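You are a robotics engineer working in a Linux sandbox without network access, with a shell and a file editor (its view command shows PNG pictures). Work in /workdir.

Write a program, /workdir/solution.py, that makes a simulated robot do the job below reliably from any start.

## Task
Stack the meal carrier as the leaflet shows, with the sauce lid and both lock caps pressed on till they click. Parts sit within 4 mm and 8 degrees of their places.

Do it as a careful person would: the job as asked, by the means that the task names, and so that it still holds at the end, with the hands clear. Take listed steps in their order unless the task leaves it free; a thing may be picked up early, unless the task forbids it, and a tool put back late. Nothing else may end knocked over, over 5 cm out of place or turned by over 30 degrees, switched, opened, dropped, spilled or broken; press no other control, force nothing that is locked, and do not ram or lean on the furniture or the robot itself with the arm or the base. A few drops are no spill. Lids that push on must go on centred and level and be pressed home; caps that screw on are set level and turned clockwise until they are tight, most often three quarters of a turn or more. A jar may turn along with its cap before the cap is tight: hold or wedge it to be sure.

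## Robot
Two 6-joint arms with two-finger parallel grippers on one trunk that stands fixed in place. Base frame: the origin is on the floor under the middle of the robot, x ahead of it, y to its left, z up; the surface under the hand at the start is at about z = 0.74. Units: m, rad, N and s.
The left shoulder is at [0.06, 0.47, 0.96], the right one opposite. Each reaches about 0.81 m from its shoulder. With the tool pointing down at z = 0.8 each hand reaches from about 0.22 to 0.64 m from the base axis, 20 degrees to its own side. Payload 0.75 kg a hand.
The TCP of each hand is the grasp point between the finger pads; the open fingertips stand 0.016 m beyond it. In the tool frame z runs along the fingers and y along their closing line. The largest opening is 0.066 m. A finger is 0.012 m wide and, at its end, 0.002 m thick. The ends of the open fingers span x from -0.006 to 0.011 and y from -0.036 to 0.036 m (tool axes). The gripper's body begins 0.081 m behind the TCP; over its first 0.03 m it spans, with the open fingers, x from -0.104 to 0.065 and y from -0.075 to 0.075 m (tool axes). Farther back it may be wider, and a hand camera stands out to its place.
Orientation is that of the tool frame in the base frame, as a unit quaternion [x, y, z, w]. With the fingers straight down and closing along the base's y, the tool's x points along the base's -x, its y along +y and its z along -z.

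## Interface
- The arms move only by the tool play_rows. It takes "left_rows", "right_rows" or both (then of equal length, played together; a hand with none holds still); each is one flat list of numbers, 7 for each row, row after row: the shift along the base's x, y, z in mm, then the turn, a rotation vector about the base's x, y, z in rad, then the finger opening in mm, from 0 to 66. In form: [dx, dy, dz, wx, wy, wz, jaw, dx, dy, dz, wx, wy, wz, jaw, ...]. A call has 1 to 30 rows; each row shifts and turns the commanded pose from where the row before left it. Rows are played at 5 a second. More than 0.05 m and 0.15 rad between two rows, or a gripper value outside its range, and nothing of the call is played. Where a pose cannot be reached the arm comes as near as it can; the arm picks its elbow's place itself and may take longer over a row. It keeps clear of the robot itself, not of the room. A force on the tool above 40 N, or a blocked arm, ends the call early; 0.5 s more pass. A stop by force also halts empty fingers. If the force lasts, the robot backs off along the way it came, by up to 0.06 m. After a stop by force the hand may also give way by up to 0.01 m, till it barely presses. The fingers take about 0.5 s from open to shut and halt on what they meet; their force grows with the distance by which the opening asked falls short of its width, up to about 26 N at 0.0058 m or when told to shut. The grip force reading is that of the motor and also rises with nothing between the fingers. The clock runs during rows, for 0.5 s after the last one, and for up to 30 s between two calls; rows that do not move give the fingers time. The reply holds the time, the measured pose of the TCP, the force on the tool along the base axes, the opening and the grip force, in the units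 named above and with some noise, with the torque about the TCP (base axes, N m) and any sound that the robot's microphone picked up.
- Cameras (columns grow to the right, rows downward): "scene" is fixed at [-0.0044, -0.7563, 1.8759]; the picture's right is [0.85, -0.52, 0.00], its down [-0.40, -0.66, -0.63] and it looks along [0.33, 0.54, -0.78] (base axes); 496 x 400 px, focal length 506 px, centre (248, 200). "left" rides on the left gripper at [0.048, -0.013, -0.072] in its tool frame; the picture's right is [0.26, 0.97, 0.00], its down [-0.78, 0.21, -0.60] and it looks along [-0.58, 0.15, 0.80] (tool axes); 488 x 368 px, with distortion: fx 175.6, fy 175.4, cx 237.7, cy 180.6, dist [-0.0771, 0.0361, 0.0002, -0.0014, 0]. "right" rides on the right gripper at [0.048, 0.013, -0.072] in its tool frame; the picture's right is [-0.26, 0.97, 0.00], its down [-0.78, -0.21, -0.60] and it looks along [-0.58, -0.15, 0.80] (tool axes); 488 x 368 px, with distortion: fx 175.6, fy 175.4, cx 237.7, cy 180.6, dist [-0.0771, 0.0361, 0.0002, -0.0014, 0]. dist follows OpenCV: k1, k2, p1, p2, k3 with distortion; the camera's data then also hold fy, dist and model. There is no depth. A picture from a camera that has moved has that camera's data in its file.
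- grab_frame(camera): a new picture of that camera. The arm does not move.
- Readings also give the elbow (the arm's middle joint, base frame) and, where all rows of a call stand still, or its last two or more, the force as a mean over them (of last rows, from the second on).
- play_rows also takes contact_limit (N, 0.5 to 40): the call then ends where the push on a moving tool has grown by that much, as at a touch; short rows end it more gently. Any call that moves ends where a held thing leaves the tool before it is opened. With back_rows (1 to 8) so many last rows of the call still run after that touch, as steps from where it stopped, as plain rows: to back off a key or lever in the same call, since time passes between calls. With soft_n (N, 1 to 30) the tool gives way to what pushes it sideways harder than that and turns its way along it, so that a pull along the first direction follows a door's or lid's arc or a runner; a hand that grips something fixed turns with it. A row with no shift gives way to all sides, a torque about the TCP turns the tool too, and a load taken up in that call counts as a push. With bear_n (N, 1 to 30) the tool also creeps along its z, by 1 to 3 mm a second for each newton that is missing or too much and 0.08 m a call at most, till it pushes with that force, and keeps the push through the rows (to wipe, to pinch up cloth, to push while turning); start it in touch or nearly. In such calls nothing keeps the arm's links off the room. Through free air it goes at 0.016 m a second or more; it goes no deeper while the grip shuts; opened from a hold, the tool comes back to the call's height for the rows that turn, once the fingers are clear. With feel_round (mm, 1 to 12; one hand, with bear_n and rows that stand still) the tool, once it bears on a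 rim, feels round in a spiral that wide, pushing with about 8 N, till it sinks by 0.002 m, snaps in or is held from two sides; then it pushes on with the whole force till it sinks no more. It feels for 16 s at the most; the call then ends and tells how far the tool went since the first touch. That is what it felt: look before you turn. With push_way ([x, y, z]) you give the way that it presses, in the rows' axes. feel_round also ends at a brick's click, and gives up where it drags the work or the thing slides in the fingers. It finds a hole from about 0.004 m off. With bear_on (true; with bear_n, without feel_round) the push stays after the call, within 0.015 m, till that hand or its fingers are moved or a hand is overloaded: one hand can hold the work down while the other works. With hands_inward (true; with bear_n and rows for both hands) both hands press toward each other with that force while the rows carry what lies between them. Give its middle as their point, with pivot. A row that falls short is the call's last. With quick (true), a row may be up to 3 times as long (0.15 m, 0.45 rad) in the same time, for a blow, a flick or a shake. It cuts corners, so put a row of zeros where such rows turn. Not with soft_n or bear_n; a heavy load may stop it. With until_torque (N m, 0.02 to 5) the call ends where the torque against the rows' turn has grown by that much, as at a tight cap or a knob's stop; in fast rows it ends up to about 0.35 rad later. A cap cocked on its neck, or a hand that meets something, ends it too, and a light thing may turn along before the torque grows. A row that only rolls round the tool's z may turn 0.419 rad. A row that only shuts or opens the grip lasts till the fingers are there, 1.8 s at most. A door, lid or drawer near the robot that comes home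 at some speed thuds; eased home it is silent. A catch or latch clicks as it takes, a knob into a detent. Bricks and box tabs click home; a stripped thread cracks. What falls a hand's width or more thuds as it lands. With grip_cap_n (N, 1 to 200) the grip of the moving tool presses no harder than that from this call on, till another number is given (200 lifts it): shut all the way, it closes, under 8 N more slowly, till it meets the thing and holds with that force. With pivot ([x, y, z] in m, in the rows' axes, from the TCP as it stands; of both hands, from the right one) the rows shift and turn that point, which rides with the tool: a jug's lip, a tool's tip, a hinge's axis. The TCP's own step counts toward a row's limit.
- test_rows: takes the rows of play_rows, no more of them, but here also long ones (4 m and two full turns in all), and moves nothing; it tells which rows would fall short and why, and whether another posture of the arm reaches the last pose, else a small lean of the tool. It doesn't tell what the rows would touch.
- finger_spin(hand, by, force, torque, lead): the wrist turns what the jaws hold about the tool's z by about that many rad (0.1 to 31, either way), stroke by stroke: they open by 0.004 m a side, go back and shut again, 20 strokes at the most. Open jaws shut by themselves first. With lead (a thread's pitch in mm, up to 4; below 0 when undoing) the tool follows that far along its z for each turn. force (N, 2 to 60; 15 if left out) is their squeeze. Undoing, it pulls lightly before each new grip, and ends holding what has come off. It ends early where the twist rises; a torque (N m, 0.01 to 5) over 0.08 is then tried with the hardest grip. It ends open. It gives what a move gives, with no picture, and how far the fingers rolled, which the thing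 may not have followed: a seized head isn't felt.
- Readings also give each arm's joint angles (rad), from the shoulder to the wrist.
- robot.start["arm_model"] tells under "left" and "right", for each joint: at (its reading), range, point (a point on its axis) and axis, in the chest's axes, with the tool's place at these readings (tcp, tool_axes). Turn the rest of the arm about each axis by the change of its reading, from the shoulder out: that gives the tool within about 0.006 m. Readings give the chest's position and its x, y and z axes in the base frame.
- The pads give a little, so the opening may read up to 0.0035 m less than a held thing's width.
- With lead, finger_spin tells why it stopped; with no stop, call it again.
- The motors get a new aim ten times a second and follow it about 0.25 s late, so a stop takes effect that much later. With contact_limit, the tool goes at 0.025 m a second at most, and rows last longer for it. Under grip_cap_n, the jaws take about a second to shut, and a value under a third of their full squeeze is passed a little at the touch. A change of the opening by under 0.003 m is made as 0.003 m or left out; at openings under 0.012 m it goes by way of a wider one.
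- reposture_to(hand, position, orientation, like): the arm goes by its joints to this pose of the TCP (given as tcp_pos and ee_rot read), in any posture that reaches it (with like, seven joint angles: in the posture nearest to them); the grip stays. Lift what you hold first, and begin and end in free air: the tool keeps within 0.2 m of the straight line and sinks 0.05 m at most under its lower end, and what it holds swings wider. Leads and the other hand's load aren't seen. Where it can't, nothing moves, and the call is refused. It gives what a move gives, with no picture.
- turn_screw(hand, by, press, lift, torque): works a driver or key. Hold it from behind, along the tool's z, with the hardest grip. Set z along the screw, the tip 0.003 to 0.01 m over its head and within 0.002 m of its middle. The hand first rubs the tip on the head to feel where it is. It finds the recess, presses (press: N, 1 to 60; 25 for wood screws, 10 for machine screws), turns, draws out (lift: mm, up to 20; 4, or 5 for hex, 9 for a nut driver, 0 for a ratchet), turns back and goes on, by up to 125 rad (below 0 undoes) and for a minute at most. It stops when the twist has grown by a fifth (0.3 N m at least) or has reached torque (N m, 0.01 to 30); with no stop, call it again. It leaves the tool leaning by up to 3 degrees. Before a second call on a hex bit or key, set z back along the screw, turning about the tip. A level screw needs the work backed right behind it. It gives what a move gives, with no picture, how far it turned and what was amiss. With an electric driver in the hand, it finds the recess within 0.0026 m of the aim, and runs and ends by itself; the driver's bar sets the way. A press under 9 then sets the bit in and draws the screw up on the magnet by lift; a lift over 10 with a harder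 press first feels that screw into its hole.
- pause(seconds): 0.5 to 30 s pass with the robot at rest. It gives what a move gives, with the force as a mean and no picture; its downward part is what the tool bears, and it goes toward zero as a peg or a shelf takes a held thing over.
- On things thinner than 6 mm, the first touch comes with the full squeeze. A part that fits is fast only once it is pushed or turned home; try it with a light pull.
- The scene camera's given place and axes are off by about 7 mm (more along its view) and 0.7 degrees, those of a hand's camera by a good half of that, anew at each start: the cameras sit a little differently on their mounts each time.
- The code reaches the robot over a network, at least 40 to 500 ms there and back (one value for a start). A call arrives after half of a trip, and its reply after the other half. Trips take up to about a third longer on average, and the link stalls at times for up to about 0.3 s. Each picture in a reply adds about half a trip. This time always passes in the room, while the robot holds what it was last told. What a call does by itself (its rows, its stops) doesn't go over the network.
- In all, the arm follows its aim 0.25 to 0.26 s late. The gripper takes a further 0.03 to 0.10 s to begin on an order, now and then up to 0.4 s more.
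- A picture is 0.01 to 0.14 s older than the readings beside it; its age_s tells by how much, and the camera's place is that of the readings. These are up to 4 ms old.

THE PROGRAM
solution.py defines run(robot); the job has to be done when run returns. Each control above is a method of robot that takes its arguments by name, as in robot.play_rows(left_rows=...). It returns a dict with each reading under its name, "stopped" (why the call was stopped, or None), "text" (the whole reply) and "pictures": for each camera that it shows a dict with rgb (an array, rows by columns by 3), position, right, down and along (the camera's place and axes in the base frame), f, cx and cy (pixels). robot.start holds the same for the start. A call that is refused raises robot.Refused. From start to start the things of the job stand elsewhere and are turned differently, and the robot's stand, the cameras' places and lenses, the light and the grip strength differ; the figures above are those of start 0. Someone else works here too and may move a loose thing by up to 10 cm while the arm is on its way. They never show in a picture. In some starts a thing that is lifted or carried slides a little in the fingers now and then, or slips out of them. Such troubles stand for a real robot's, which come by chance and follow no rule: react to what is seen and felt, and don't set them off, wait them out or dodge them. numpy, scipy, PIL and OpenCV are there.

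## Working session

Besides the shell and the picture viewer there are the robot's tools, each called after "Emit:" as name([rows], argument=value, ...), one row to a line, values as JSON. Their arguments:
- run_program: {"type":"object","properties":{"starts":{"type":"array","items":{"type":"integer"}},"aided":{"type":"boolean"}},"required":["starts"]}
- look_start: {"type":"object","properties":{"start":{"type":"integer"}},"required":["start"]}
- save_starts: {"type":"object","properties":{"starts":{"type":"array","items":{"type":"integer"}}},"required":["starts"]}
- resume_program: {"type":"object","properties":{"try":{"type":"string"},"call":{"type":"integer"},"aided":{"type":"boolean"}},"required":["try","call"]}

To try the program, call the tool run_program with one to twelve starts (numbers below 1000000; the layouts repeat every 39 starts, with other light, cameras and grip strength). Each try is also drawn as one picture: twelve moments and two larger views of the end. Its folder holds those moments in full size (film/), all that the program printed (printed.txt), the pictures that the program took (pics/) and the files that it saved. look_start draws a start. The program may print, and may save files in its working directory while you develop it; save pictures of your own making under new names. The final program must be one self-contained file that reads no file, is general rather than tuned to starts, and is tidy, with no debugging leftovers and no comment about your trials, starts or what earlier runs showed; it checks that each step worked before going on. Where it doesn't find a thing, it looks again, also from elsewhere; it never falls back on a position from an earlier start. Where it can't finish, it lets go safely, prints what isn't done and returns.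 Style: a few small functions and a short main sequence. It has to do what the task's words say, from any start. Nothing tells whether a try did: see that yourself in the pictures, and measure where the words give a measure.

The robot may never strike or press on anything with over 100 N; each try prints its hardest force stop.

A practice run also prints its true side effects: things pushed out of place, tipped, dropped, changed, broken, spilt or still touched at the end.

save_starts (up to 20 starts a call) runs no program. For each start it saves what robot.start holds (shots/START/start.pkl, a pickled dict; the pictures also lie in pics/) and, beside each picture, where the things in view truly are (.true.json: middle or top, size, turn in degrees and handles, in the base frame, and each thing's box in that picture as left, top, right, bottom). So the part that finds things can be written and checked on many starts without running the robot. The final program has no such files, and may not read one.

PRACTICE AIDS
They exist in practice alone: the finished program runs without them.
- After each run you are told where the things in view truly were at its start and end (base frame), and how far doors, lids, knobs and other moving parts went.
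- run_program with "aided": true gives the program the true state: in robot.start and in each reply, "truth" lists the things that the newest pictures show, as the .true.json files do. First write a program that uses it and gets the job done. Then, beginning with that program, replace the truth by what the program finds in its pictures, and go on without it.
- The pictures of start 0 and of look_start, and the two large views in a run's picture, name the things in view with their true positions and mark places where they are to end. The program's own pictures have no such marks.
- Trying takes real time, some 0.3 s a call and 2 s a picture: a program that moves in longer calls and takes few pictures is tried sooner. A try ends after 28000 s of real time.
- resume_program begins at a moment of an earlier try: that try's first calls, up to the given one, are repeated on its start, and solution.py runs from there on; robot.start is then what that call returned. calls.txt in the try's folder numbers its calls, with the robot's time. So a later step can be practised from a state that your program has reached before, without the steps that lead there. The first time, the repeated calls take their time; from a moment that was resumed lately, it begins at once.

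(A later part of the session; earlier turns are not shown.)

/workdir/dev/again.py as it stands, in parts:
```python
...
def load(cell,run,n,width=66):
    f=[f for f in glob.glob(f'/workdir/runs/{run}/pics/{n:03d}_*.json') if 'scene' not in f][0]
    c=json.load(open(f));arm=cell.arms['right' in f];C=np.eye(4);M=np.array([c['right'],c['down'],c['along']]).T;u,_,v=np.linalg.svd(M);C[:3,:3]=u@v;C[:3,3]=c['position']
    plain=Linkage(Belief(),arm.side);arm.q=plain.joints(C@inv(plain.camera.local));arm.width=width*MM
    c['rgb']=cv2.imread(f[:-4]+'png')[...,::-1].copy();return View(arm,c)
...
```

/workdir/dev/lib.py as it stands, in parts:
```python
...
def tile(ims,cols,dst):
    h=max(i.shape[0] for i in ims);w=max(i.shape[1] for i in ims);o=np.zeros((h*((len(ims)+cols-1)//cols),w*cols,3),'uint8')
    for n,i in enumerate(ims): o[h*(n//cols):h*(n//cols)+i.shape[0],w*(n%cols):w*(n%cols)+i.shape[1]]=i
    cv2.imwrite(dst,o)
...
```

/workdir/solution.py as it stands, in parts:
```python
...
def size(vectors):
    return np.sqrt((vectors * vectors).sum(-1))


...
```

View /workdir/v/pics.png

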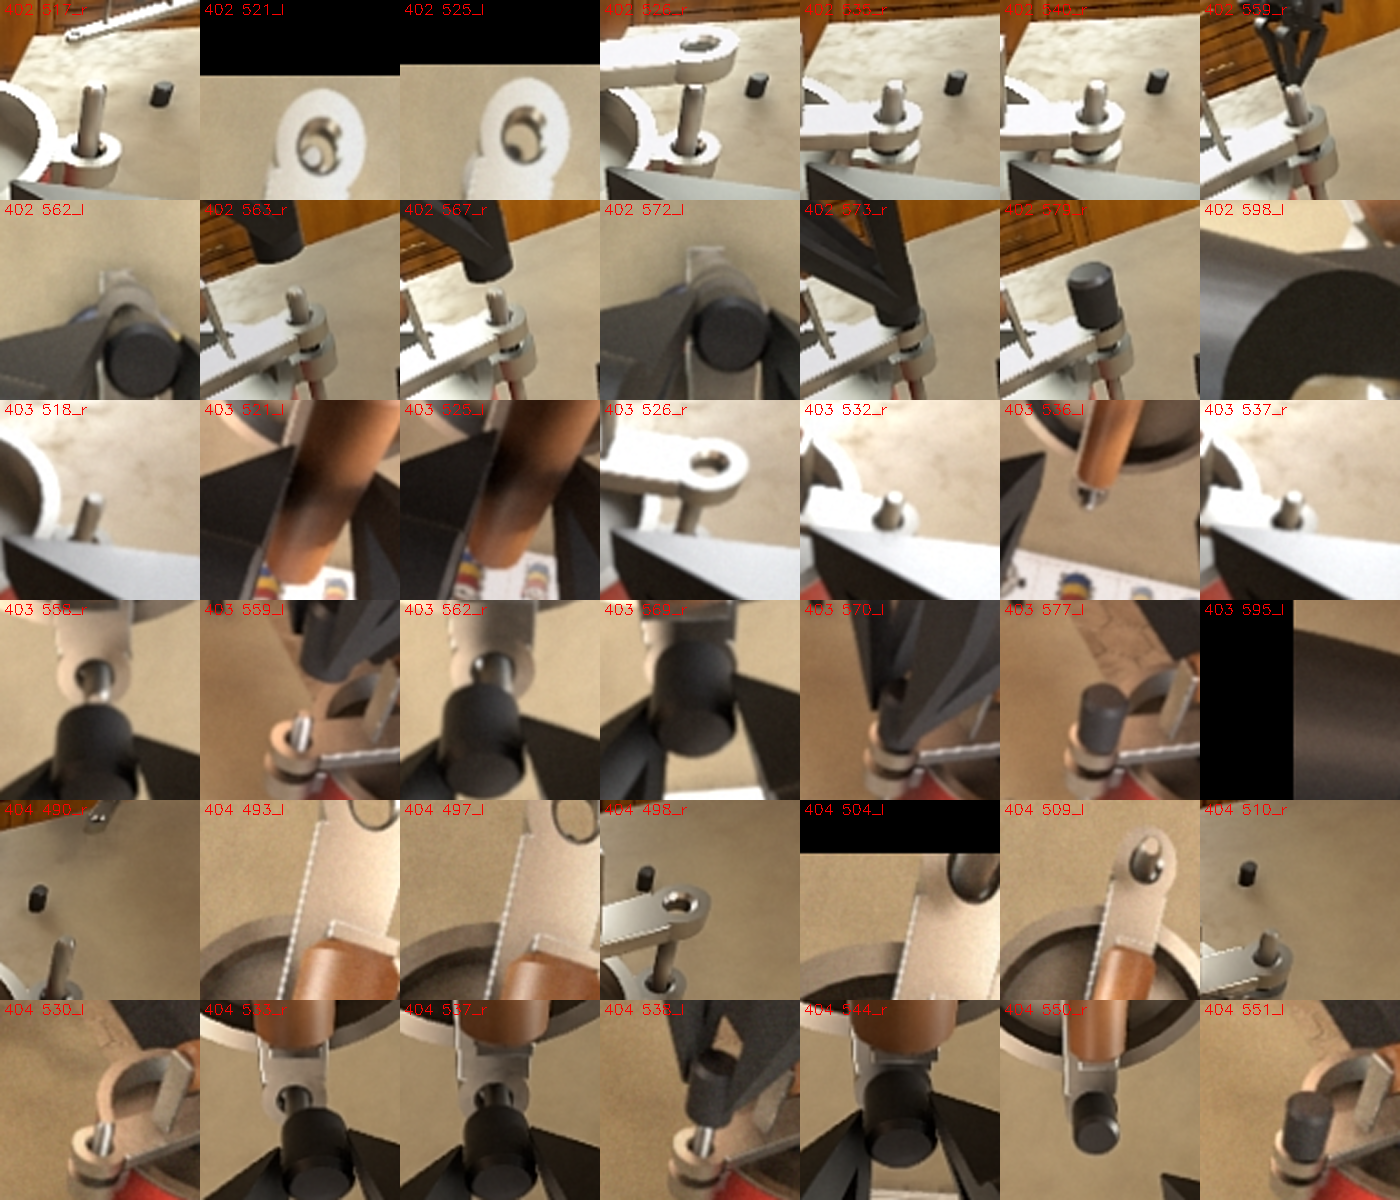

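Emit:
run_program(starts=[408,409,410,411,412,413,414,415], aided=false)

```text
start 408: the program ran to its end; ended at 1108 s after 580 calls; force stops 0; side effects: none; picture: runs/042_start408/film.png
truly, at the start (base frame, m): carrier frame middle [0.376, 0.038, 0.839], turned -83.0 degrees; blue carrier pot middle [0.26, 0.384, 0.767], turned -98.0 degrees; yellow carrier pot middle [0.523, 0.268, 0.767], turned -91.0 degrees; red carrier pot middle [0.522, 0.459, 0.767], turned -173.0 degrees; carrier lid middle [0.246, -0.126, 0.748], turned -89.0 degrees; carrier lid middle [0.469, -0.143, 0.748], turned -84.0 degrees; carrier lid middle [0.287, -0.322, 0.748], turned -89.0 degrees; pot divider middle [0.52, -0.349, 0.766], turned -89.0 degrees; sauce tub middle [0.489, 0.082, 0.754], turned 144.0 degrees; carrier handle middle [0.352, 0.237, 0.762], turned -4.0 degrees; sauce lid middle [0.316, -0.467, 0.745], turned -64.0 degrees; lock cap middle [0.549, -0.327, 0.759], turned -55.0 degrees; lock cap middle [0.658, -0.142, 0.75], turned 119.0 degrees; meal carrier leaflet middle [0.708, 0.131, 0.873], turned -86.0 degrees
truly, at the end (base frame, m): carrier frame middle [0.316, 0.007, 0.839], turned -36.0 degrees; blue carrier pot middle [0.317, 0.006, 0.772], turned -36.0 degrees; yellow carrier pot middle [0.316, 0.006, 0.829], turned 144.0 degrees; red carrier pot middle [0.316, 0.005, 0.886], turned 144.0 degrees; carrier lid middle [0.316, 0.006, 0.851], turned -171.0 degrees; carrier lid middle [0.316, 0.005, 0.908], turned -106.0 degrees; carrier lid middle [0.316, 0.006, 0.794], turned -168.0 degrees; carrier handle middle [0.316, 0.006, 0.938], turned -36.0 degrees; lock cap middle [0.259, 0.048, 0.935], turned 47.0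 degrees; lock cap middle [0.373, -0.035, 0.935], turned -173.0 degrees; drying board middle [0.472, -0.35, 0.751], turned -89.0 degrees; white pizza box lid flap middle [0.35, -0.625, 0.741], turned to 0.0 degrees (shut 90.0, open 0.0); white pizza box left lid wing middle [0.254, -0.722, 0.741], turned to 0.0 degrees (shut 90.0, open 0.0); white pizza box lid middle [0.35, -0.725, 0.741], turned to 0.0 degrees (shut 90.0, open 0.0); white pizza box right lid wing middle [0.446, -0.722, 0.741], turned to 0.0 degrees (shut 90.0, open 0.0)
truly, parts that move: white pizza box lid flap turns from 90 (shut) to 0 (open) degrees: 0 at the start, 0 to 0 on the way, 0 at the end; white pizza box left lid wing turns from 90 (shut) to 0 (open) degrees: 0 at the start, 0 to 0 on the way, 0 at the end; white pizza box right lid wing turns from 90 (shut) to 0 (open) degrees: 0 at the start, 0 to 0 on the way, 0 at the end; white pizza box lid turns from 90 (shut) to 0 (open) degrees: 0 at the start, 0 to 0 on the way, 0 at the end
lid: it slipped out of the fingers
lock cap: it slipped out of the fingers

start 409: the program ran to its end; ended at 1202 s after 578 calls; force stops 0; side effects: none; picture: runs/042_start409/film.png
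truly, at the start (base frame, m): carrier frame middle [0.596, -0.117, 0.839], turned 74.0 degrees; blue carrier pot middle [0.34, 0.079, 0.767], turned -82.0 degrees; yellow carrier pot middle [0.533, 0.087, 0.767], turned -87.0 degrees; red carrier pot middle [0.57, 0.311, 0.767], turned 149.0 degrees; carrier lid middle [0.349, -0.291, 0.748], turned -95.0 degrees; carrier lid middle [0.546, -0.302, 0.748], turned -170.0 degrees; carrier lid middle [0.366, -0.436, 0.748], turned -89.0 degrees; pot divider middle [0.585, -0.46, 0.766], turned -90.0 degrees; sauce tub middle [0.723, -0.421, 0.754], turned -105.0 degrees; carrier handle middle [0.319, -0.122, 0.762], turned -74.0 degrees; sauce lid middle [0.387, -0.586, 0.745], turned 153.0 degrees; lock cap middle [0.391, -0.073, 0.75], turned -101.0 degrees; lock cap middle [0.552, -0.513, 0.759], turned 101.0 degrees; drying board middle [0.535, -0.46, 0.751], turned -90.0 degrees
truly, at the end (base frame, m): carrier frame middle [0.315, 0.008, 0.839], turned 157.0 degrees; blue carrier pot middle [0.315, 0.007, 0.772], turned 157.0 degrees; yellow carrier pot middle [0.316, 0.007, 0.829], turned 157.0 degrees; red carrier pot middle [0.316, 0.008, 0.886], turned 157.0 degrees; carrier lid middle [0.316, 0.006, 0.851], turned -73.0 degrees; carrier lid middle [0.316, 0.009, 0.908], turned -88.0 degrees; carrier lid middle [0.315, 0.006, 0.794], turned 9.0 degrees; carrier handle middle [0.315, 0.008, 0.938], turned -23.0 degrees; lock cap middle [0.25, 0.035, 0.935], turned -74.0 degrees; lock cap middle [0.381, -0.02, 0.935], turned 152.0 degrees; drying board middle [0.533, -0.46, 0.751], turned -90.0 degrees
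truly, parts that move: white pizza box lid flap turns from 90 (shut) to 0 (open) degrees: 0 at the start, 0 to 0 on the way, 0 at the end; white pizza box left lid wing turns from 90 (shut) to 0 (open) degrees: 0 at the start, 0 to 0 on the way, 0 at the end; white pizza box lid turns from 90 (shut) to 0 (open) degrees: 0 at the start, 0 to 0 on the way, 0 at the end; white pizza box right lid wing turns from 90 (shut) to 0 (open) degrees: 0 at the start, 0 to 0 on the way, 0 at the end

start 410: the program ran to its end; ended at 1111 s after 583 calls; force stops 0; side effects: none; picture: runs/042_start410/film.png
truly, at the start (base frame, m): carrier frame middle [0.51, -0.01, 0.839], turned -90.0 degrees; blue carrier pot middle [0.358, 0.103, 0.767], turned -81.0 degrees; yellow carrier pot middle [0.584, 0.199, 0.767], turned 91.0 degrees; red carrier pot middle [0.408, 0.32, 0.767], turned -36.0 degrees; carrier lid middle [0.355, -0.185, 0.748], turned -90.0 degrees; carrier lid middle [0.566, -0.181, 0.748], turned 15.0 degrees; carrier lid middle [0.355, -0.332, 0.748], turned -97.0 degrees; pot divider middle [0.639, -0.345, 0.766], turned -89.0 degrees; sauce tub middle [0.398, -0.455, 0.754], turned 23.0 degrees; carrier handle middle [0.355, -0.055, 0.762], turned -151.0 degrees; sauce lid middle [0.587, -0.339, 0.754], turned -104.0 degrees; lock cap middle [0.736, -0.388, 0.75], turned 141.0 degrees; lock cap middle [0.461, -0.128, 0.75], turned 79.0 degrees; drying board middle [0.589, -0.345, 0.751], turned -89.0 degrees
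truly, at the end (base frame, m): carrier frame middle [0.322, 0.002, 0.839], turned -17.0 degrees; blue carrier pot middle [0.323, 0.001, 0.772], turned -17.0 degrees; yellow carrier pot middle [0.321, 0.002, 0.829], turned -17.0 degrees; red carrier pot middle [0.323, 0.002, 0.886], turned 163.0 degrees; carrier lid middle [0.323, 0.001, 0.908], turned -152.0 degrees; carrier lid middle [0.322, 0.002, 0.794], turned 85.0 degrees; carrier lid middle [0.321, 0.002, 0.851], turned -57.0 degrees; carrier handle middle [0.322, 0.003, 0.938], turned -17.0 degrees; lock cap middle [0.39, -0.018, 0.935], turned -114.0 degrees; lock cap middle [0.254, 0.023, 0.935], turned 29.0 degrees; white pizza box lid flap middle [0.45, -0.675, 0.741], turned to 0.0 degrees (shut 90.0, open 0.0); drying board middle [0.589, -0.345, 0.751], turned -89.0 degrees
truly, parts that move: white pizza box lid flap turns from 90 (shut) to 0 (open) degrees: 0 at the start, 0 to 0 on the way, 0 at the end; white pizza box right lid wing turns from 90 (shut) to 0 (open) degrees: 0 at the start, 0 to 0 on the way, 0 at the end; white pizza box lid turns from 90 (shut) to 0 (open) degrees: 0 at the start, 0 to 0 on the way, 0 at the end; white pizza box left lid wing turns from 90 (shut) to 0 (open) degrees: 0 at the start, 0 to 0 on the way, 0 at the end
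lid: it slipped out of the fingers
yellow pot: it is not where it was
lock cap: it slipped out of the fingers

start 411: the program ran to its end; ended at 958 s after 551 calls; force stops 0; side effects: none; picture: runs/042_start411/film.png
truly, at the start (base frame, m): carrier frame middle [0.563, -0.053, 0.839], turned -80.0 degrees; blue carrier pot middle [0.35, 0.144, 0.767], turned -88.0 degrees; yellow carrier pot middle [0.511, 0.182, 0.767], turned -91.0 degrees; red carrier pot middle [0.327, 0.354, 0.767], turned -149.0 degrees; carrier lid middle [0.312, -0.232, 0.748], turned -79.0 degrees; carrier lid middle [0.471, -0.247, 0.748], turned 71.0 degrees; carrier lid middle [0.291, -0.391, 0.748], turned -86.0 degrees; pot divider middle [0.642, -0.44, 0.766], turned -97.0 degrees; sauce tub middle [0.283, -0.503, 0.754], turned 3.0 degrees; carrier handle middle [0.311, -0.056, 0.762], turned -118.0 degrees; sauce lid middle [0.589, -0.373, 0.754], turned -11.0 degrees; lock cap middle [0.47, -0.437, 0.75], turned 11.0 degrees; drying board middle [0.592, -0.434, 0.751], turned -97.0 degrees; meal carrier leaflet middle [0.765, -0.079, 0.873], turned -90.0 degrees
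truly, at the end (base frame, m): carrier frame middle [0.319, -0.009, 0.839], turned -6.0 degrees; blue carrier pot middle [0.32, -0.009, 0.772], turned -6.0 degrees; yellow carrier pot middle [0.32, -0.01, 0.829], turned 174.0 degrees; red carrier pot middle [0.319, -0.01, 0.886], turned -6.0 degrees; carrier lid middle [0.321, -0.009, 0.794], turned -175.0 degrees; carrier lid middle [0.319, -0.009, 0.908], turned 20.0 degrees; carrier lid middle [0.32, -0.01, 0.851], turned 179.0 degrees; carrier handle middle [0.319, -0.01, 0.938], turned 174.0 degrees; lock cap middle [0.39, -0.016, 0.935], turned 39.0 degrees; lock cap middle [0.248, -0.003, 0.935], turned 127.0 degrees; drying board middle [0.591, -0.434, 0.751], turned -96.0 degrees; white pizza box lid flap middle [0.4, -0.725, 0.741], turned to 0.0 degrees (shut 90.0, open 0.0)
truly, parts that move: white pizza box lid flap turns from 90 (shut) to 0 (open) degrees: 0 at the start, 0 to 0 on the way, 0 at the end; white pizza box right lid wing turns from 90 (shut) to 0 (open) degrees: 0 at the start, 0 to 0 on the way, 0 at the end; white pizza box left lid wing turns from 90 (shut) to 0 (open) degrees: 0 at the start, 0 to 0 on the way, 0 at the end; white pizza box lid turns from 90 (shut) to 0 (open) degrees: 0 at the start, 0 to 0 on the way, 0 at the end
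handle: it is not where it was

start 412: the program ran to its end; ended at 1088 s after 555 calls; force stops 0; side effects: none; picture: runs/042_start412/film.png
truly, at the start (base frame, m): carrier frame middle [0.486, 0.032, 0.839], turned -96.0 degrees; blue carrier pot middle [0.35, 0.232, 0.767], turned -87.0 degrees; yellow carrier pot middle [0.537, 0.26, 0.767], turned -90.0 degrees; red carrier pot middle [0.324, 0.436, 0.767], turned -142.0 degrees; carrier lid middle [0.296, -0.124, 0.748], turned -88.0 degrees; carrier lid middle [0.508, -0.139, 0.748], turned -84.0 degrees; carrier lid middle [0.292, -0.294, 0.748], turned -164.0 degrees; pot divider middle [0.535, -0.31, 0.766], turned -90.0 degrees; sauce tub middle [0.631, -0.224, 0.754], turned 62.0 degrees; carrier handle middle [0.339, 0.035, 0.762], turned -78.0 degrees; sauce lid middle [0.417, -0.256, 0.754], turned -92.0 degrees; lock cap middle [0.415, -0.088, 0.75], turned 97.0 degrees; lock cap middle [0.411, -0.378, 0.759], turned -123.0 degrees; drying board middle [0.485, -0.31, 0.751], turned -90.0 degrees
truly, at the end (base frame, m): carrier frame middle [0.325, 0.01, 0.839], turned -156.0 degrees; blue carrier pot middle [0.325, 0.01, 0.772], turned -155.0 degrees; yellow carrier pot middle [0.326, 0.009, 0.829], turned -156.0 degrees; red carrier pot middle [0.325, 0.009, 0.886], turned 24.0 degrees; carrier lid middle [0.325, 0.009, 0.851], turned -125.0 degrees; carrier lid middle [0.325, 0.009, 0.908], turned -15.0 degrees; carrier lid middle [0.326, 0.011, 0.794], turned 102.0 degrees; carrier handle middle [0.326, 0.01, 0.938], turned -156.0 degrees; lock cap middle [0.39, 0.039, 0.935], turned 1.0 degrees; lock cap middle [0.26, -0.019, 0.935], turned 19.0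 degrees; white pizza box lid flap middle [0.4, -0.625, 0.741], turned to 0.0 degrees (shut 90.0, open 0.0); drying board middle [0.485, -0.31, 0.751], turned -90.0 degrees; white pizza box left lid wing middle [0.304, -0.722, 0.741], turned to 0.0 degrees (shut 90.0, open 0.0); white pizza box lid middle [0.4, -0.726, 0.741], turned to 0.0 degrees (shut 90.0, open 0.0)
truly, parts that move: white pizza box lid flap turns from 90 (shut) to 0 (open) degrees: 0 at the start, 0 to 0 on the way, 0 at the end; white pizza box left lid wing turns from 90 (shut) to 0 (open) degrees: 0 at the start, 0 to 0 on the way, 0 at the end; white pizza box right lid wing turns from 90 (shut) to 0 (open) degrees: 0 at the start, 0 to 0 on the way, 0 at the end; white pizza box lid turns from 90 (shut) to 0 (open) degrees: 0 at the start, 0 to 0 on the way, 0 at the end

start 413: the program ran to its end; ended at 1017 s after 583 calls; force stops 0; side effects: none; picture: runs/042_start413/film.png
truly, at the start (base frame, m): carrier frame middle [0.584, 0.091, 0.839], turned -3.0 degrees; blue carrier pot middle [0.368, 0.314, 0.767], turned -180.0 degrees; yellow carrier pot middle [0.554, 0.302, 0.767], turned -103.0 degrees; red carrier pot middle [0.461, 0.49, 0.767], turned 165.0 degrees; carrier lid middle [0.35, -0.075, 0.748], turned -82.0 degrees; carrier lid middle [0.563, -0.086, 0.748], turned 0.0 degrees; carrier lid middle [0.33, -0.233, 0.748], turned -87.0 degrees; pot divider middle [0.585, -0.26, 0.766], turned -90.0 degrees; sauce tub middle [0.363, -0.377, 0.754], turned 29.0 degrees; carrier handle middle [0.383, 0.101, 0.762], turned -116.0 degrees; sauce lid middle [0.697, -0.223, 0.745], turned 9.0 degrees; lock cap middle [0.464, -0.052, 0.75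], turned 72.0 degrees; lock cap middle [0.666, -0.313, 0.75], turned -53.0 degrees; drying board middle [0.535, -0.26, 0.751], turned -90.0 degrees
truly, at the end (base frame, m): carrier frame middle [0.312, 0.002, 0.839], turned 17.0 degrees; blue carrier pot middle [0.313, 0.002, 0.772], turned -163.0 degrees; yellow carrier pot middle [0.313, 0.003, 0.829], turned -163.0 degrees; red carrier pot middle [0.313, 0.002, 0.886], turned -163.0 degrees; carrier lid middle [0.313, 0.003, 0.851], turned -62.0 degrees; carrier lid middle [0.314, 0.002, 0.908], turned 77.0 degrees; carrier lid middle [0.313, 0.002, 0.794], turned -156.0 degrees; carrier handle middle [0.313, 0.001, 0.938], turned -163.0 degrees; lock cap middle [0.245, -0.019, 0.935], turned 62.0 degrees; lock cap middle [0.38, 0.023, 0.935], turned -52.0 degrees; white pizza box lid flap middle [0.45, -0.575, 0.741], turned to 0.0 degrees (shut 90.0, open 0.0); white pizza box left lid wing middle [0.354, -0.672, 0.741], turned to 0.0 degrees (shut 90.0, open 0.0); white pizza box lid middle [0.45, -0.676, 0.741], turned to 0.0 degrees (shut 90.0, open 0.0); drying board middle [0.534, -0.26, 0.751], turned -90.0 degrees
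truly, parts that move: white pizza box lid flap turns from 90 (shut) to 0 (open) degrees: 0 at the start, 0 to 0 on the way, 0 at the end; white pizza box left lid wing turns from 90 (shut) to 0 (open) degrees: 0 at the start, 0 to 0 on the way, 0 at the end; white pizza box lid turns from 90 (shut) to 0 (open) degrees: 0 at the start, 0 to 0 on the way, 0 at the end; white pizza box right lid wing turns from 90 (shut) to 0 (open) degrees: 0 at the start, 0 to 0 on the way, 0 at the end
blue pot: it is not where it was
divider: it is not held as it should be

start 414: the program ran to its end; ended at 1116 s after 551 calls; force stops 0; side effects: none; picture: runs/042_start414/film.png
truly, at the start (base frame, m): carrier frame middle [0.581, 0.096, 0.839], turned -175.0 degrees; blue carrier pot middle [0.354, 0.287, 0.767], turned -111.0 degrees; yellow carrier pot middle [0.551, 0.306, 0.767], turned -97.0 degrees; red carrier pot middle [0.504, 0.511, 0.767], turned 143.0 degrees; carrier lid middle [0.401, -0.099, 0.748], turned 94.0 degrees; carrier lid middle [0.563, -0.064, 0.748], turned 81.0 degrees; carrier lid middle [0.342, -0.274, 0.748], turned -104.0 degrees; pot divider middle [0.585, -0.26, 0.766], turned -90.0 degrees; sauce tub middle [0.707, -0.164, 0.754], turned 167.0 degrees; carrier handle middle [0.413, 0.077, 0.762], turned -84.0 degrees; sauce lid middle [0.555, -0.43, 0.745], turned 157.0 degrees; lock cap middle [0.467, -0.273, 0.759], turned 66.0 degrees; lock cap middle [0.375, -0.38, 0.75], turned 59.0 degrees; drying board middle [0.535, -0.26, 0.751], turned -90.0 degrees
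truly, at the end (base frame, m): carrier frame middle [0.304, -0.012, 0.839], turned -164.0 degrees; blue carrier pot middle [0.304, -0.013, 0.772], turned 16.0 degrees; yellow carrier pot middle [0.304, -0.012, 0.829], turned -164.0 degrees; red carrier pot middle [0.304, -0.012, 0.886], turned 17.0 degrees; carrier lid middle [0.304, -0.012, 0.908], turned -39.0 degrees; carrier lid middle [0.304, -0.012, 0.851], turned 173.0 degrees; carrier lid middle [0.304, -0.013, 0.794], turned -177.0 degrees; carrier handle middle [0.304, -0.012, 0.938], turned 16.0 degrees; lock cap middle [0.236, -0.032, 0.935], turned 85.0 degrees; lock cap middle [0.372, 0.008, 0.935], turned -176.0 degrees; white pizza box lid flap middle [0.45, -0.575, 0.741], turned to 0.0 degrees (shut 90.0, open 0.0); white pizza box left lid wing middle [0.354, -0.672, 0.741], turned to 0.0 degrees (shut 90.0, open 0.0); white pizza box lid middle [0.45, -0.676, 0.741], turned to 0.0 degrees (shut 90.0, open 0.0); drying board middle [0.535, -0.26, 0.751], turned -90.0 degrees
truly, parts that move: white pizza box lid flap turns from 90 (shut) to 0 (open) degrees: 0 at the start, 0 to 0 on the way, 0 at the end; white pizza box left lid wing turns from 90 (shut) to 0 (open) degrees: 0 at the start, 0 to 0 on the way, 0 at the end; white pizza box lid turns from 90 (shut) to 0 (open) degrees: 0 at the start, 0 to 0 on the way, 0 at the end; white pizza box right lid wing turns from 90 (shut) to 0 (open) degrees: 0 at the start, 0 to 0 on the way, 0 at the end

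start 415: the program ran to its end; ended at 978 s after 567 calls; force stops 0; side effects: none; picture: runs/042_start415/film.png
truly, at the start (base frame, m): carrier frame middle [0.355, 0.026, 0.839], turned -93.0 degrees; blue carrier pot middle [0.333, 0.222, 0.767], turned 91.0 degrees; yellow carrier pot middle [0.477, 0.234, 0.767], turned -84.0 degrees; red carrier pot middle [0.441, 0.446, 0.767], turned 108.0 degrees; carrier lid middle [0.318, -0.148, 0.748], turned -86.0 degrees; carrier lid middle [0.49, -0.135, 0.748], turned -90.0 degrees; carrier lid middle [0.306, -0.33, 0.748], turned 175.0 degrees; pot divider middle [0.527, -0.295, 0.766], turned -89.0 degrees; sauce tub middle [0.591, -0.016, 0.754], turned -139.0 degrees; carrier handle middle [0.507, 0.032, 0.762], turned -83.0 degrees; sauce lid middle [0.71, -0.198, 0.745], turned 172.0 degrees; lock cap middle [0.612, -0.329, 0.75], turned -64.0 degrees; lock cap middle [0.477, -0.346, 0.759], turned 122.0 degrees; drying board middle [0.477, -0.295, 0.751], turned -89.0 degrees
truly, at the end (base frame, m): carrier frame middle [0.317, 0.009, 0.839], turned -118.0 degrees; blue carrier pot middle [0.317, 0.007, 0.772], turned -118.0 degrees; yellow carrier pot middle [0.316, 0.008, 0.829], turned -117.0 degrees; red carrier pot middle [0.317, 0.008, 0.886], turned 62.0 degrees; carrier lid middle [0.315, 0.007, 0.851], turned -24.0 degrees; carrier lid middle [0.317, 0.008, 0.908], turned -29.0 degrees; carrier lid middle [0.317, 0.008, 0.794], turned 148.0 degrees; carrier handle middle [0.317, 0.008, 0.938], turned -118.0 degrees; lock cap middle [0.35, 0.071, 0.935], turned 30.0 degrees; lock cap middle [0.284, -0.054, 0.935], turned -114.0 degrees; white pizza box lid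 flap middle [0.4, -0.625, 0.741], turned to 0.0 degrees (shut 90.0, open 0.0); drying board middle [0.476, -0.295, 0.751], turned -89.0 degrees; white pizza box left lid wing middle [0.304, -0.722, 0.741], turned to 0.0 degrees (shut 90.0, open 0.0); white pizza box lid middle [0.4, -0.726, 0.741], turned to 0.0 degrees (shut 90.0, open 0.0)
truly, parts that move: white pizza box lid flap turns from 90 (shut) to 0 (open) degrees: 0 at the start, 0 to 0 on the way, 0 at the end; white pizza box left lid wing turns from 90 (shut) to 0 (open) degrees: 0 at the start, 0 to 0 on the way, 0 at the end; white pizza box right lid wing turns from 90 (shut) to 0 (open) degrees: 0 at the start, 0 to 0 on the way, 0 at the end; white pizza box lid turns from 90 (shut) to 0 (open) degrees: 0 at the start, 0 to 0 on the way, 0 at the end
red pot: it slipped out of the fingers
```

```bash
cd /workdir; cmp solution.py old/final_v12.py && echo same; for r in runs/042_start4* runs/041_start*; do cmp -s $r/solution.py solution.py && echo -n "ok "; echo "$r: $(tr '\n' ';' < $r/printed.txt)"; done; head -n 5 runs/042_start408/calls.txt; grep -n "^def run" -A45 solution.py; cat dev/endcheck.py
```

```text
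same
ok runs/042_start408: lid: it slipped out of the fingers;lock cap: it slipped out of the fingers;
ok runs/042_start409: 
ok runs/042_start410: lid: it slipped out of the fingers;yellow pot: it is not where it was;lock cap: it slipped out of the fingers;
ok runs/042_start411: handle: it is not where it was;
ok runs/042_start412: 
ok runs/042_start413: blue pot: it is not where it was;divider: it is not held as it should be;
ok runs/042_start414: 
ok runs/042_start415: red pot: it slipped out of the fingers;
ok runs/041_start399: handle: it slipped out of the fingers;handle: it is not where it was;handle: there is no free way;lock cap: it slipped out of the fingers;
ok runs/041_start400: 
ok runs/041_start401: sauce lid: it is not where it was;handle: it slipped out of the fingers;
ok runs/041_start402: 
ok runs/041_start403: handle: there is no free way;lid: it is not where it was;
ok runs/041_start404: 
ok runs/041_start405: 
ok runs/041_start406: handle: it is not where it was;handle: there is no free way;blue pot: it slipped out of the fingers;blue pot: it slipped out of the fingers;blue pot: it slipped out of the fingers;
ok runs/041_start407: sauce tub: it slipped out of the fingers;handle: it is not where it was;
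1 1.4 s play_rows
2 3.4 s play_rows
3 4.5 s play_rows
4 7.7 s play_rows
5 8.8 s play_rows
1873:def run(robot):
1874-    cell = Cell(robot)
1875-    steps = list_parts(cell.world)
1876-    try:
1877-        cell.survey()
1878-        while steps:
1879-            attempt(cell, stack, *steps[0])
1880-            steps.pop(0)
1881-    except Trouble as trouble:
1882-        print(f"Stopped: {trouble}. Not stacked: {', '.join(part.name for part, _ in steps)}.")
1883-    cell.retire()
"""for unlogged runs: hand-camera crops of the divider, the sauce lid and the finished top"""
from lib import *
import json
def project(c,P):
    p=np.array([c['right'],c['down'],c['along']])@(np.array(P)-c['position'])
    if p[2]<.02: return None,9
    px=cv2.projectPoints(p[None],np.zeros(3),np.zeros(3),np.array([[c['f'],0,c['cx']],[0,c['fy'],c['cy']],[0,0,1.]]),np.array(c['dist']))[0].ravel()
    return (px if 20<px[0]<468 and 20<px[1]<348 else None),size(p)
def crop(f,px,r,tag):
    im=cv2.copyMakeBorder(cv2.imread(f[:-4]+'png'),200,200,200,200,0);x,y=px.astype(int)+200
    im=cv2.resize(im[y-r:y+r,x-r:x+r],(250,250),interpolation=cv2.INTER_CUBIC);cv2.putText(im,tag,(3,14),0,.5,(0,0,255),1);return im
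def tool(c,side):
    C=np.eye(4);C[:3,:3]=np.array([c['right'],c['down'],c['along']]).T;C[:3,3]=c['position'];return C@inv(Linkage(Belief(),side).camera.local)
ims=[]
for run,xy in eval(sys.argv[1]):
    F=[f for f in sorted(glob.glob(f'/workdir/runs/{run}/pics/*.json'),key=lambda f:int(os.path.basename(f).split('_')[0])) if 'scene' not in f]
    C=[json.load(open(f)) for f in F]
    for f,c in list(zip(F,C))[-2:]:
        px,d=project(c,(*xy,.93))
        ims.append(crop(f,px if px is not None else np.array([244,184]),int(np.clip(24/d,60,170)),run[-3:]+' '+os.path.basename(f)[:5]))
tile(ims,6,'/workdir/v/ends.png')
```

View /workdir/runs/042_start413/film.png

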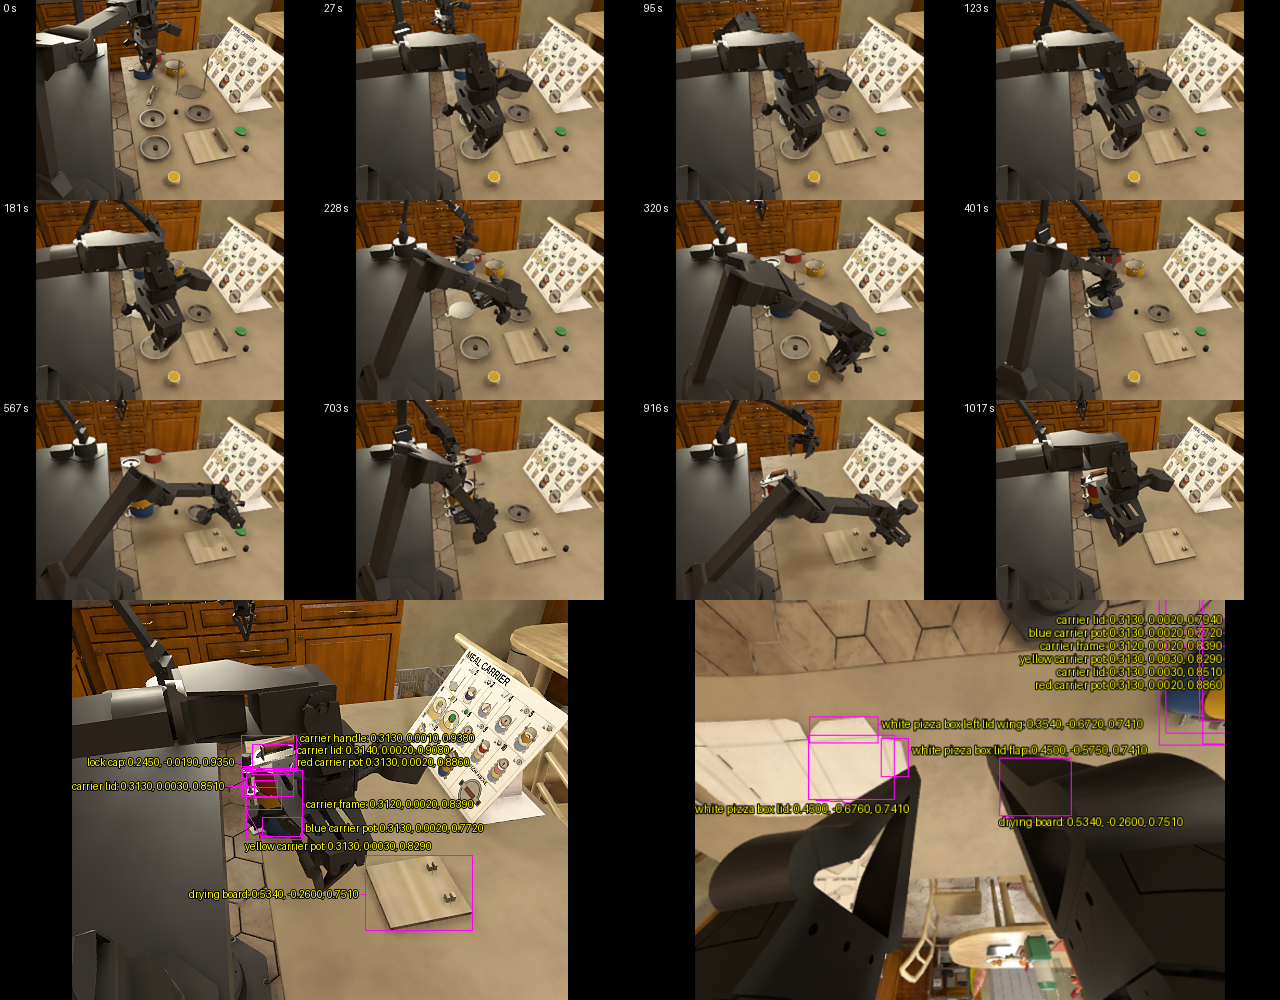

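```bash
cd /workdir; grep -n "^def list_parts" -A28 solution.py; cat > dev/inside.py <<'E'
"""for unlogged runs: the last view from above of each visit to the stack"""
from lib import *
import json
def project(c,P):
    p=np.array([c['right'],c['down'],c['along']])@(np.array(P)-c['position'])
    if p[2]<.02: return None,9
    px=cv2.projectPoints(p[None],np.zeros(3),np.zeros(3),np.array([[c['f'],0,c['cx']],[0,c['fy'],c['cy']],[0,0,1.]]),np.array(c['dist']))[0].ravel()
    return (px if 20<px[0]<468 and 20<px[1]<348 else None),size(p)
def crop(f,px,r,tag,w):
    im=cv2.copyMakeBorder(cv2.imread(f[:-4]+'png'),200,200,200,200,0);x,y=px.astype(int)+200
    im=cv2.resize(im[y-r:y+r,x-r:x+r],(w,w),interpolation=cv2.INTER_AREA if 2*r>w else cv2.INTER_CUBIC);cv2.putText(im,tag,(3,14),0,.5,(0,0,255),1);return im
ims=[];W=150;N=10
for run,xy in eval(sys.argv[1]):
    F=[f for f in sorted(glob.glob(f'/workdir/runs/{run}/pics/*.json'),key=lambda f:int(os.path.basename(f).split('_')[0])) if 'scene' not in f]
    seen=[]
    for f in F:
        c=json.load(open(f));px,d=project(c,(*xy,.80))
        if px is not None and np.hypot(*(np.array(c['position'][:2])-xy))<.11 and d<.3: seen.append((int(os.path.basename(f).split('_')[0]),f,px,d))
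    ends=[s for s,t in zip(seen,seen[1:]+[(9999,)]) if t[0]-s[0]>14]
    row=[crop(f,px,int(np.clip(13/d,40,170)),run[-3:]+' '+os.path.basename(f)[:5],W) for n,f,px,d in ends][:N]
    ims+=row+[np.zeros((W,W,3),np.uint8)]*(N-len(row))
tile(ims,N,sys.argv[2])
E
python dev/inside.py "[('042_start408',(.316,.006)),('042_start409',(.316,.007)),('042_start410',(.322,.002)),('042_start411',(.32,-.009)),('042_start412',(.325,.01)),('042_start413',(.313,.002)),('042_start414',(.304,-.012)),('042_start415',(.317,.008))]" v/inside42.png
```

```text
1852:def list_parts(world):
1853-    """Enter the parts, those that are easiest to find first. Gives the leaflet's steps."""
1854-    world.add("leaflet", leaflet_shape(), 0)
1855-    blue, yellow, red = (add_pot(world, colour) for colour in ("blue", "yellow", "red"))
1856-    lids = [world.add("lid", lid_shape(), 60, hold(all_round(11), LEANING, (13, 21), 44)) for _ in range(3)]
1857-    rods = np.concatenate([shift(x) @ all_round(125) for x in (ROD, -ROD)])
1858-    frame = world.add("frame", frame_shape(), 62, hold(rods, (45, 60), (0.7, 7), 44, depth=34))
1859-    divider, handle = add_divider(world), add_handle(world)
1860-    tub_shape = puck_shape(20, 28, "yellow").circle(18, 28)
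1861-    tub = world.add("sauce tub", tub_shape, 22, hold(all_round(19), LEANING, (34, 42), 62))
1862-    sauce_lid = world.add("sauce lid", puck_shape(23.4, 9.4, "green"), 25, hold(all_round(7.5), LEANING, (41, 49), 66))
1863-    any_way = hold(all_round(13.5), LEANING + either_way(55, 65, 78, 90, 110, 145), (14, 22), 38)
1864-    caps = [world.add("lock cap", cap_shape(), 15, any_way) for _ in range(2)]
1865-    return [
1866-        (blue, seat(frame, 5, 163)), (divider, seat(blue, 3, 57, yaw=90)), (lids[0], seat(blue, 41, 20)),
1867-        (yellow, seat(frame, 62, 106)), (tub, seat(yellow, 3, 13)), (sauce_lid, seat(tub, 22.4, 10, snaps=True)),
1868-        (lids[1], seat(yellow, 41, 20)), (red, seat(frame, 119, 49)), (lids[2], seat(red, 41, 20)),
1869-        (handle, seat(frame, 176, 29)),
1870-        (caps[0], seat(frame, 185, 18, x=71, snaps=True)), (caps[1], seat(frame, 185, 18, x=-71, snaps=True))]
1871-
1872-
1873-def run(robot):
1874-    cell = Cell(robot)
1875-    steps = list_parts(cell.world)
1876-    try:
1877-        cell.survey()
1878-        while steps:
1879-            attempt(cell, stack, *steps[0])
1880-            steps.pop(0)
```

View /workdir/v/inside42.png

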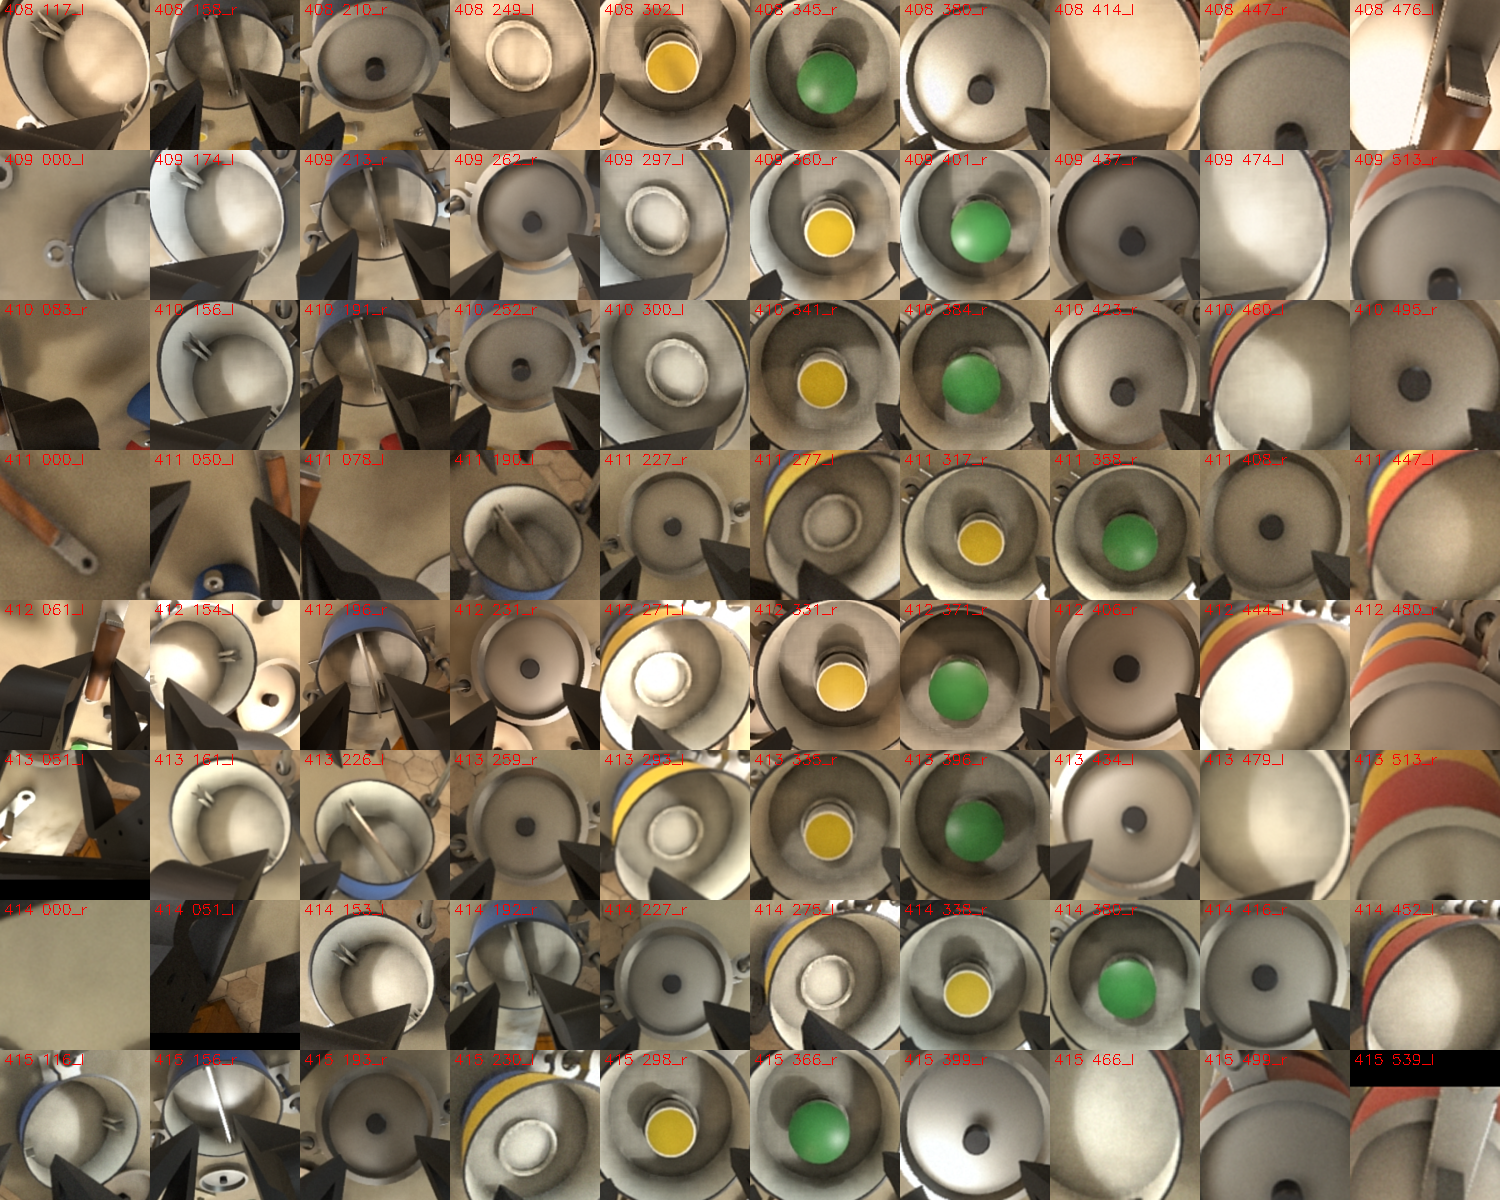

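```bash
cd /workdir; python dev/inside.py "[(f'041_start{n}',(.32,.003)) for n in range(399,408)]" v/inside41.png; grep -n -i -E "snap|click" solution.py; grep -n -E "open\(|print\(|truth|imwrite|pickle|np\.save|np\.load" solution.py; grep -n -E "^import|^from" solution.py
```

```text
844:        self.known, self.snapped, self.quality = False, False, 0
1639:Seat = namedtuple("Seat", "base local entry snaps")
1645:def seat(base, height, entry, x=0, yaw=0, snaps=False):
1647:    return Seat(base, shift(x * MM, 0, height * MM) @ about(2, yaw * DEG), entry * MM, snaps)
1708:    """Lower the held part into its seat, watched from two sides, and press it home if it snaps."""
1728:        if "snap" not in arm.heard and astray(part, goal(depth), 0.011):
1735:            if seat.snaps and "snap" not in arm.heard:
1737:        part.snapped = "snap" in arm.heard
1738:        if part.snapped or not seat.snaps:
1746:    return part.snapped if seat.snaps else not astray(part, seat.base.pose() @ seat.local, 0.005)
1793:    if not sits(part, seat) or seen < 0.25 and not seat.snaps:
1867:        (yellow, seat(frame, 62, 106)), (tub, seat(yellow, 3, 13)), (sauce_lid, seat(tub, 22.4, 10, snaps=True)),
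1870:        (caps[0], seat(frame, 185, 18, x=71, snaps=True)), (caps[1], seat(frame, 185, 18, x=-71, snaps=True))]
1808:            print(f"{part.name}: {trouble}")
1882:        print(f"Stopped: {trouble}. Not stacked: {', '.join(part.name for part, _ in steps)}.")
7:import contextlib
8:import functools
9:from collections import namedtuple
11:import cv2
12:import numpy as np
13:from scipy.linalg import block_diag
14:from scipy.sparse.csgraph import dijkstra
15:from scipy.spatial import ConvexHull, cKDTree
16:from scipy.spatial.transform import Rotation
```

View /workdir/v/inside41.png

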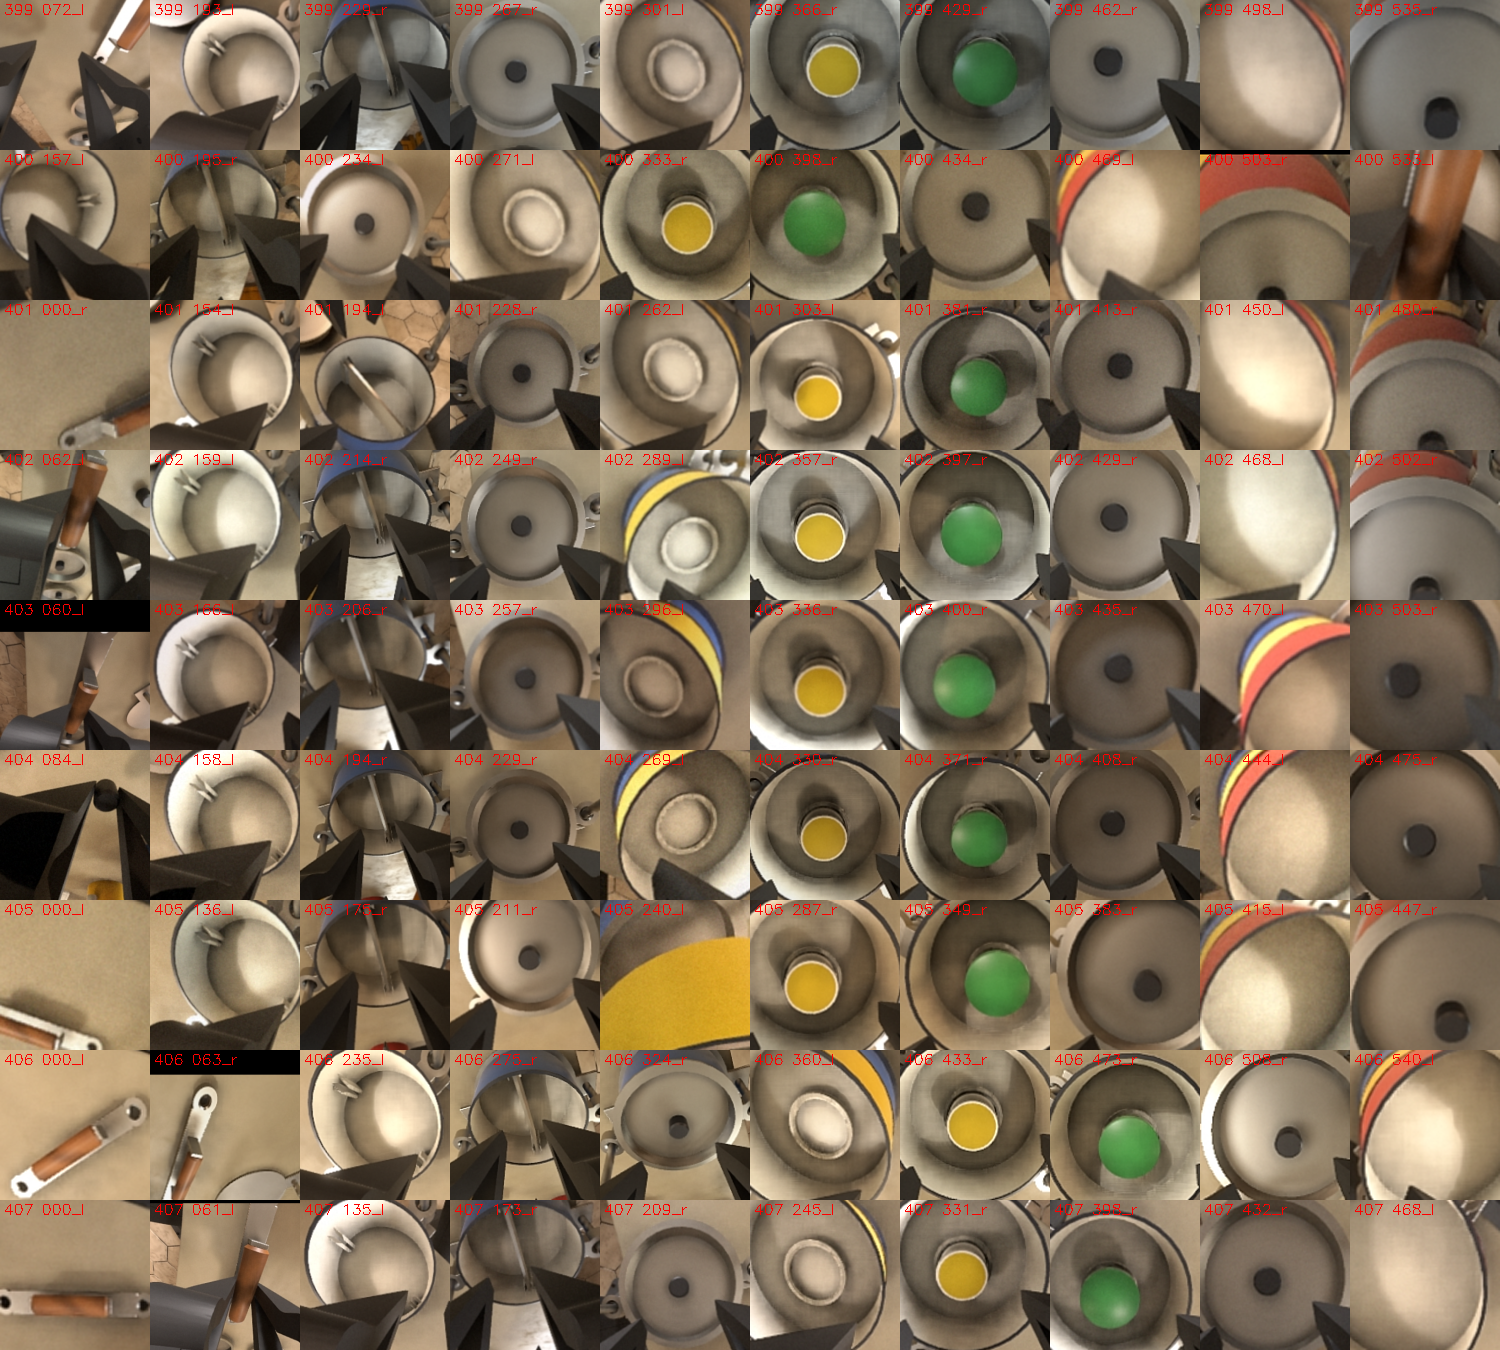

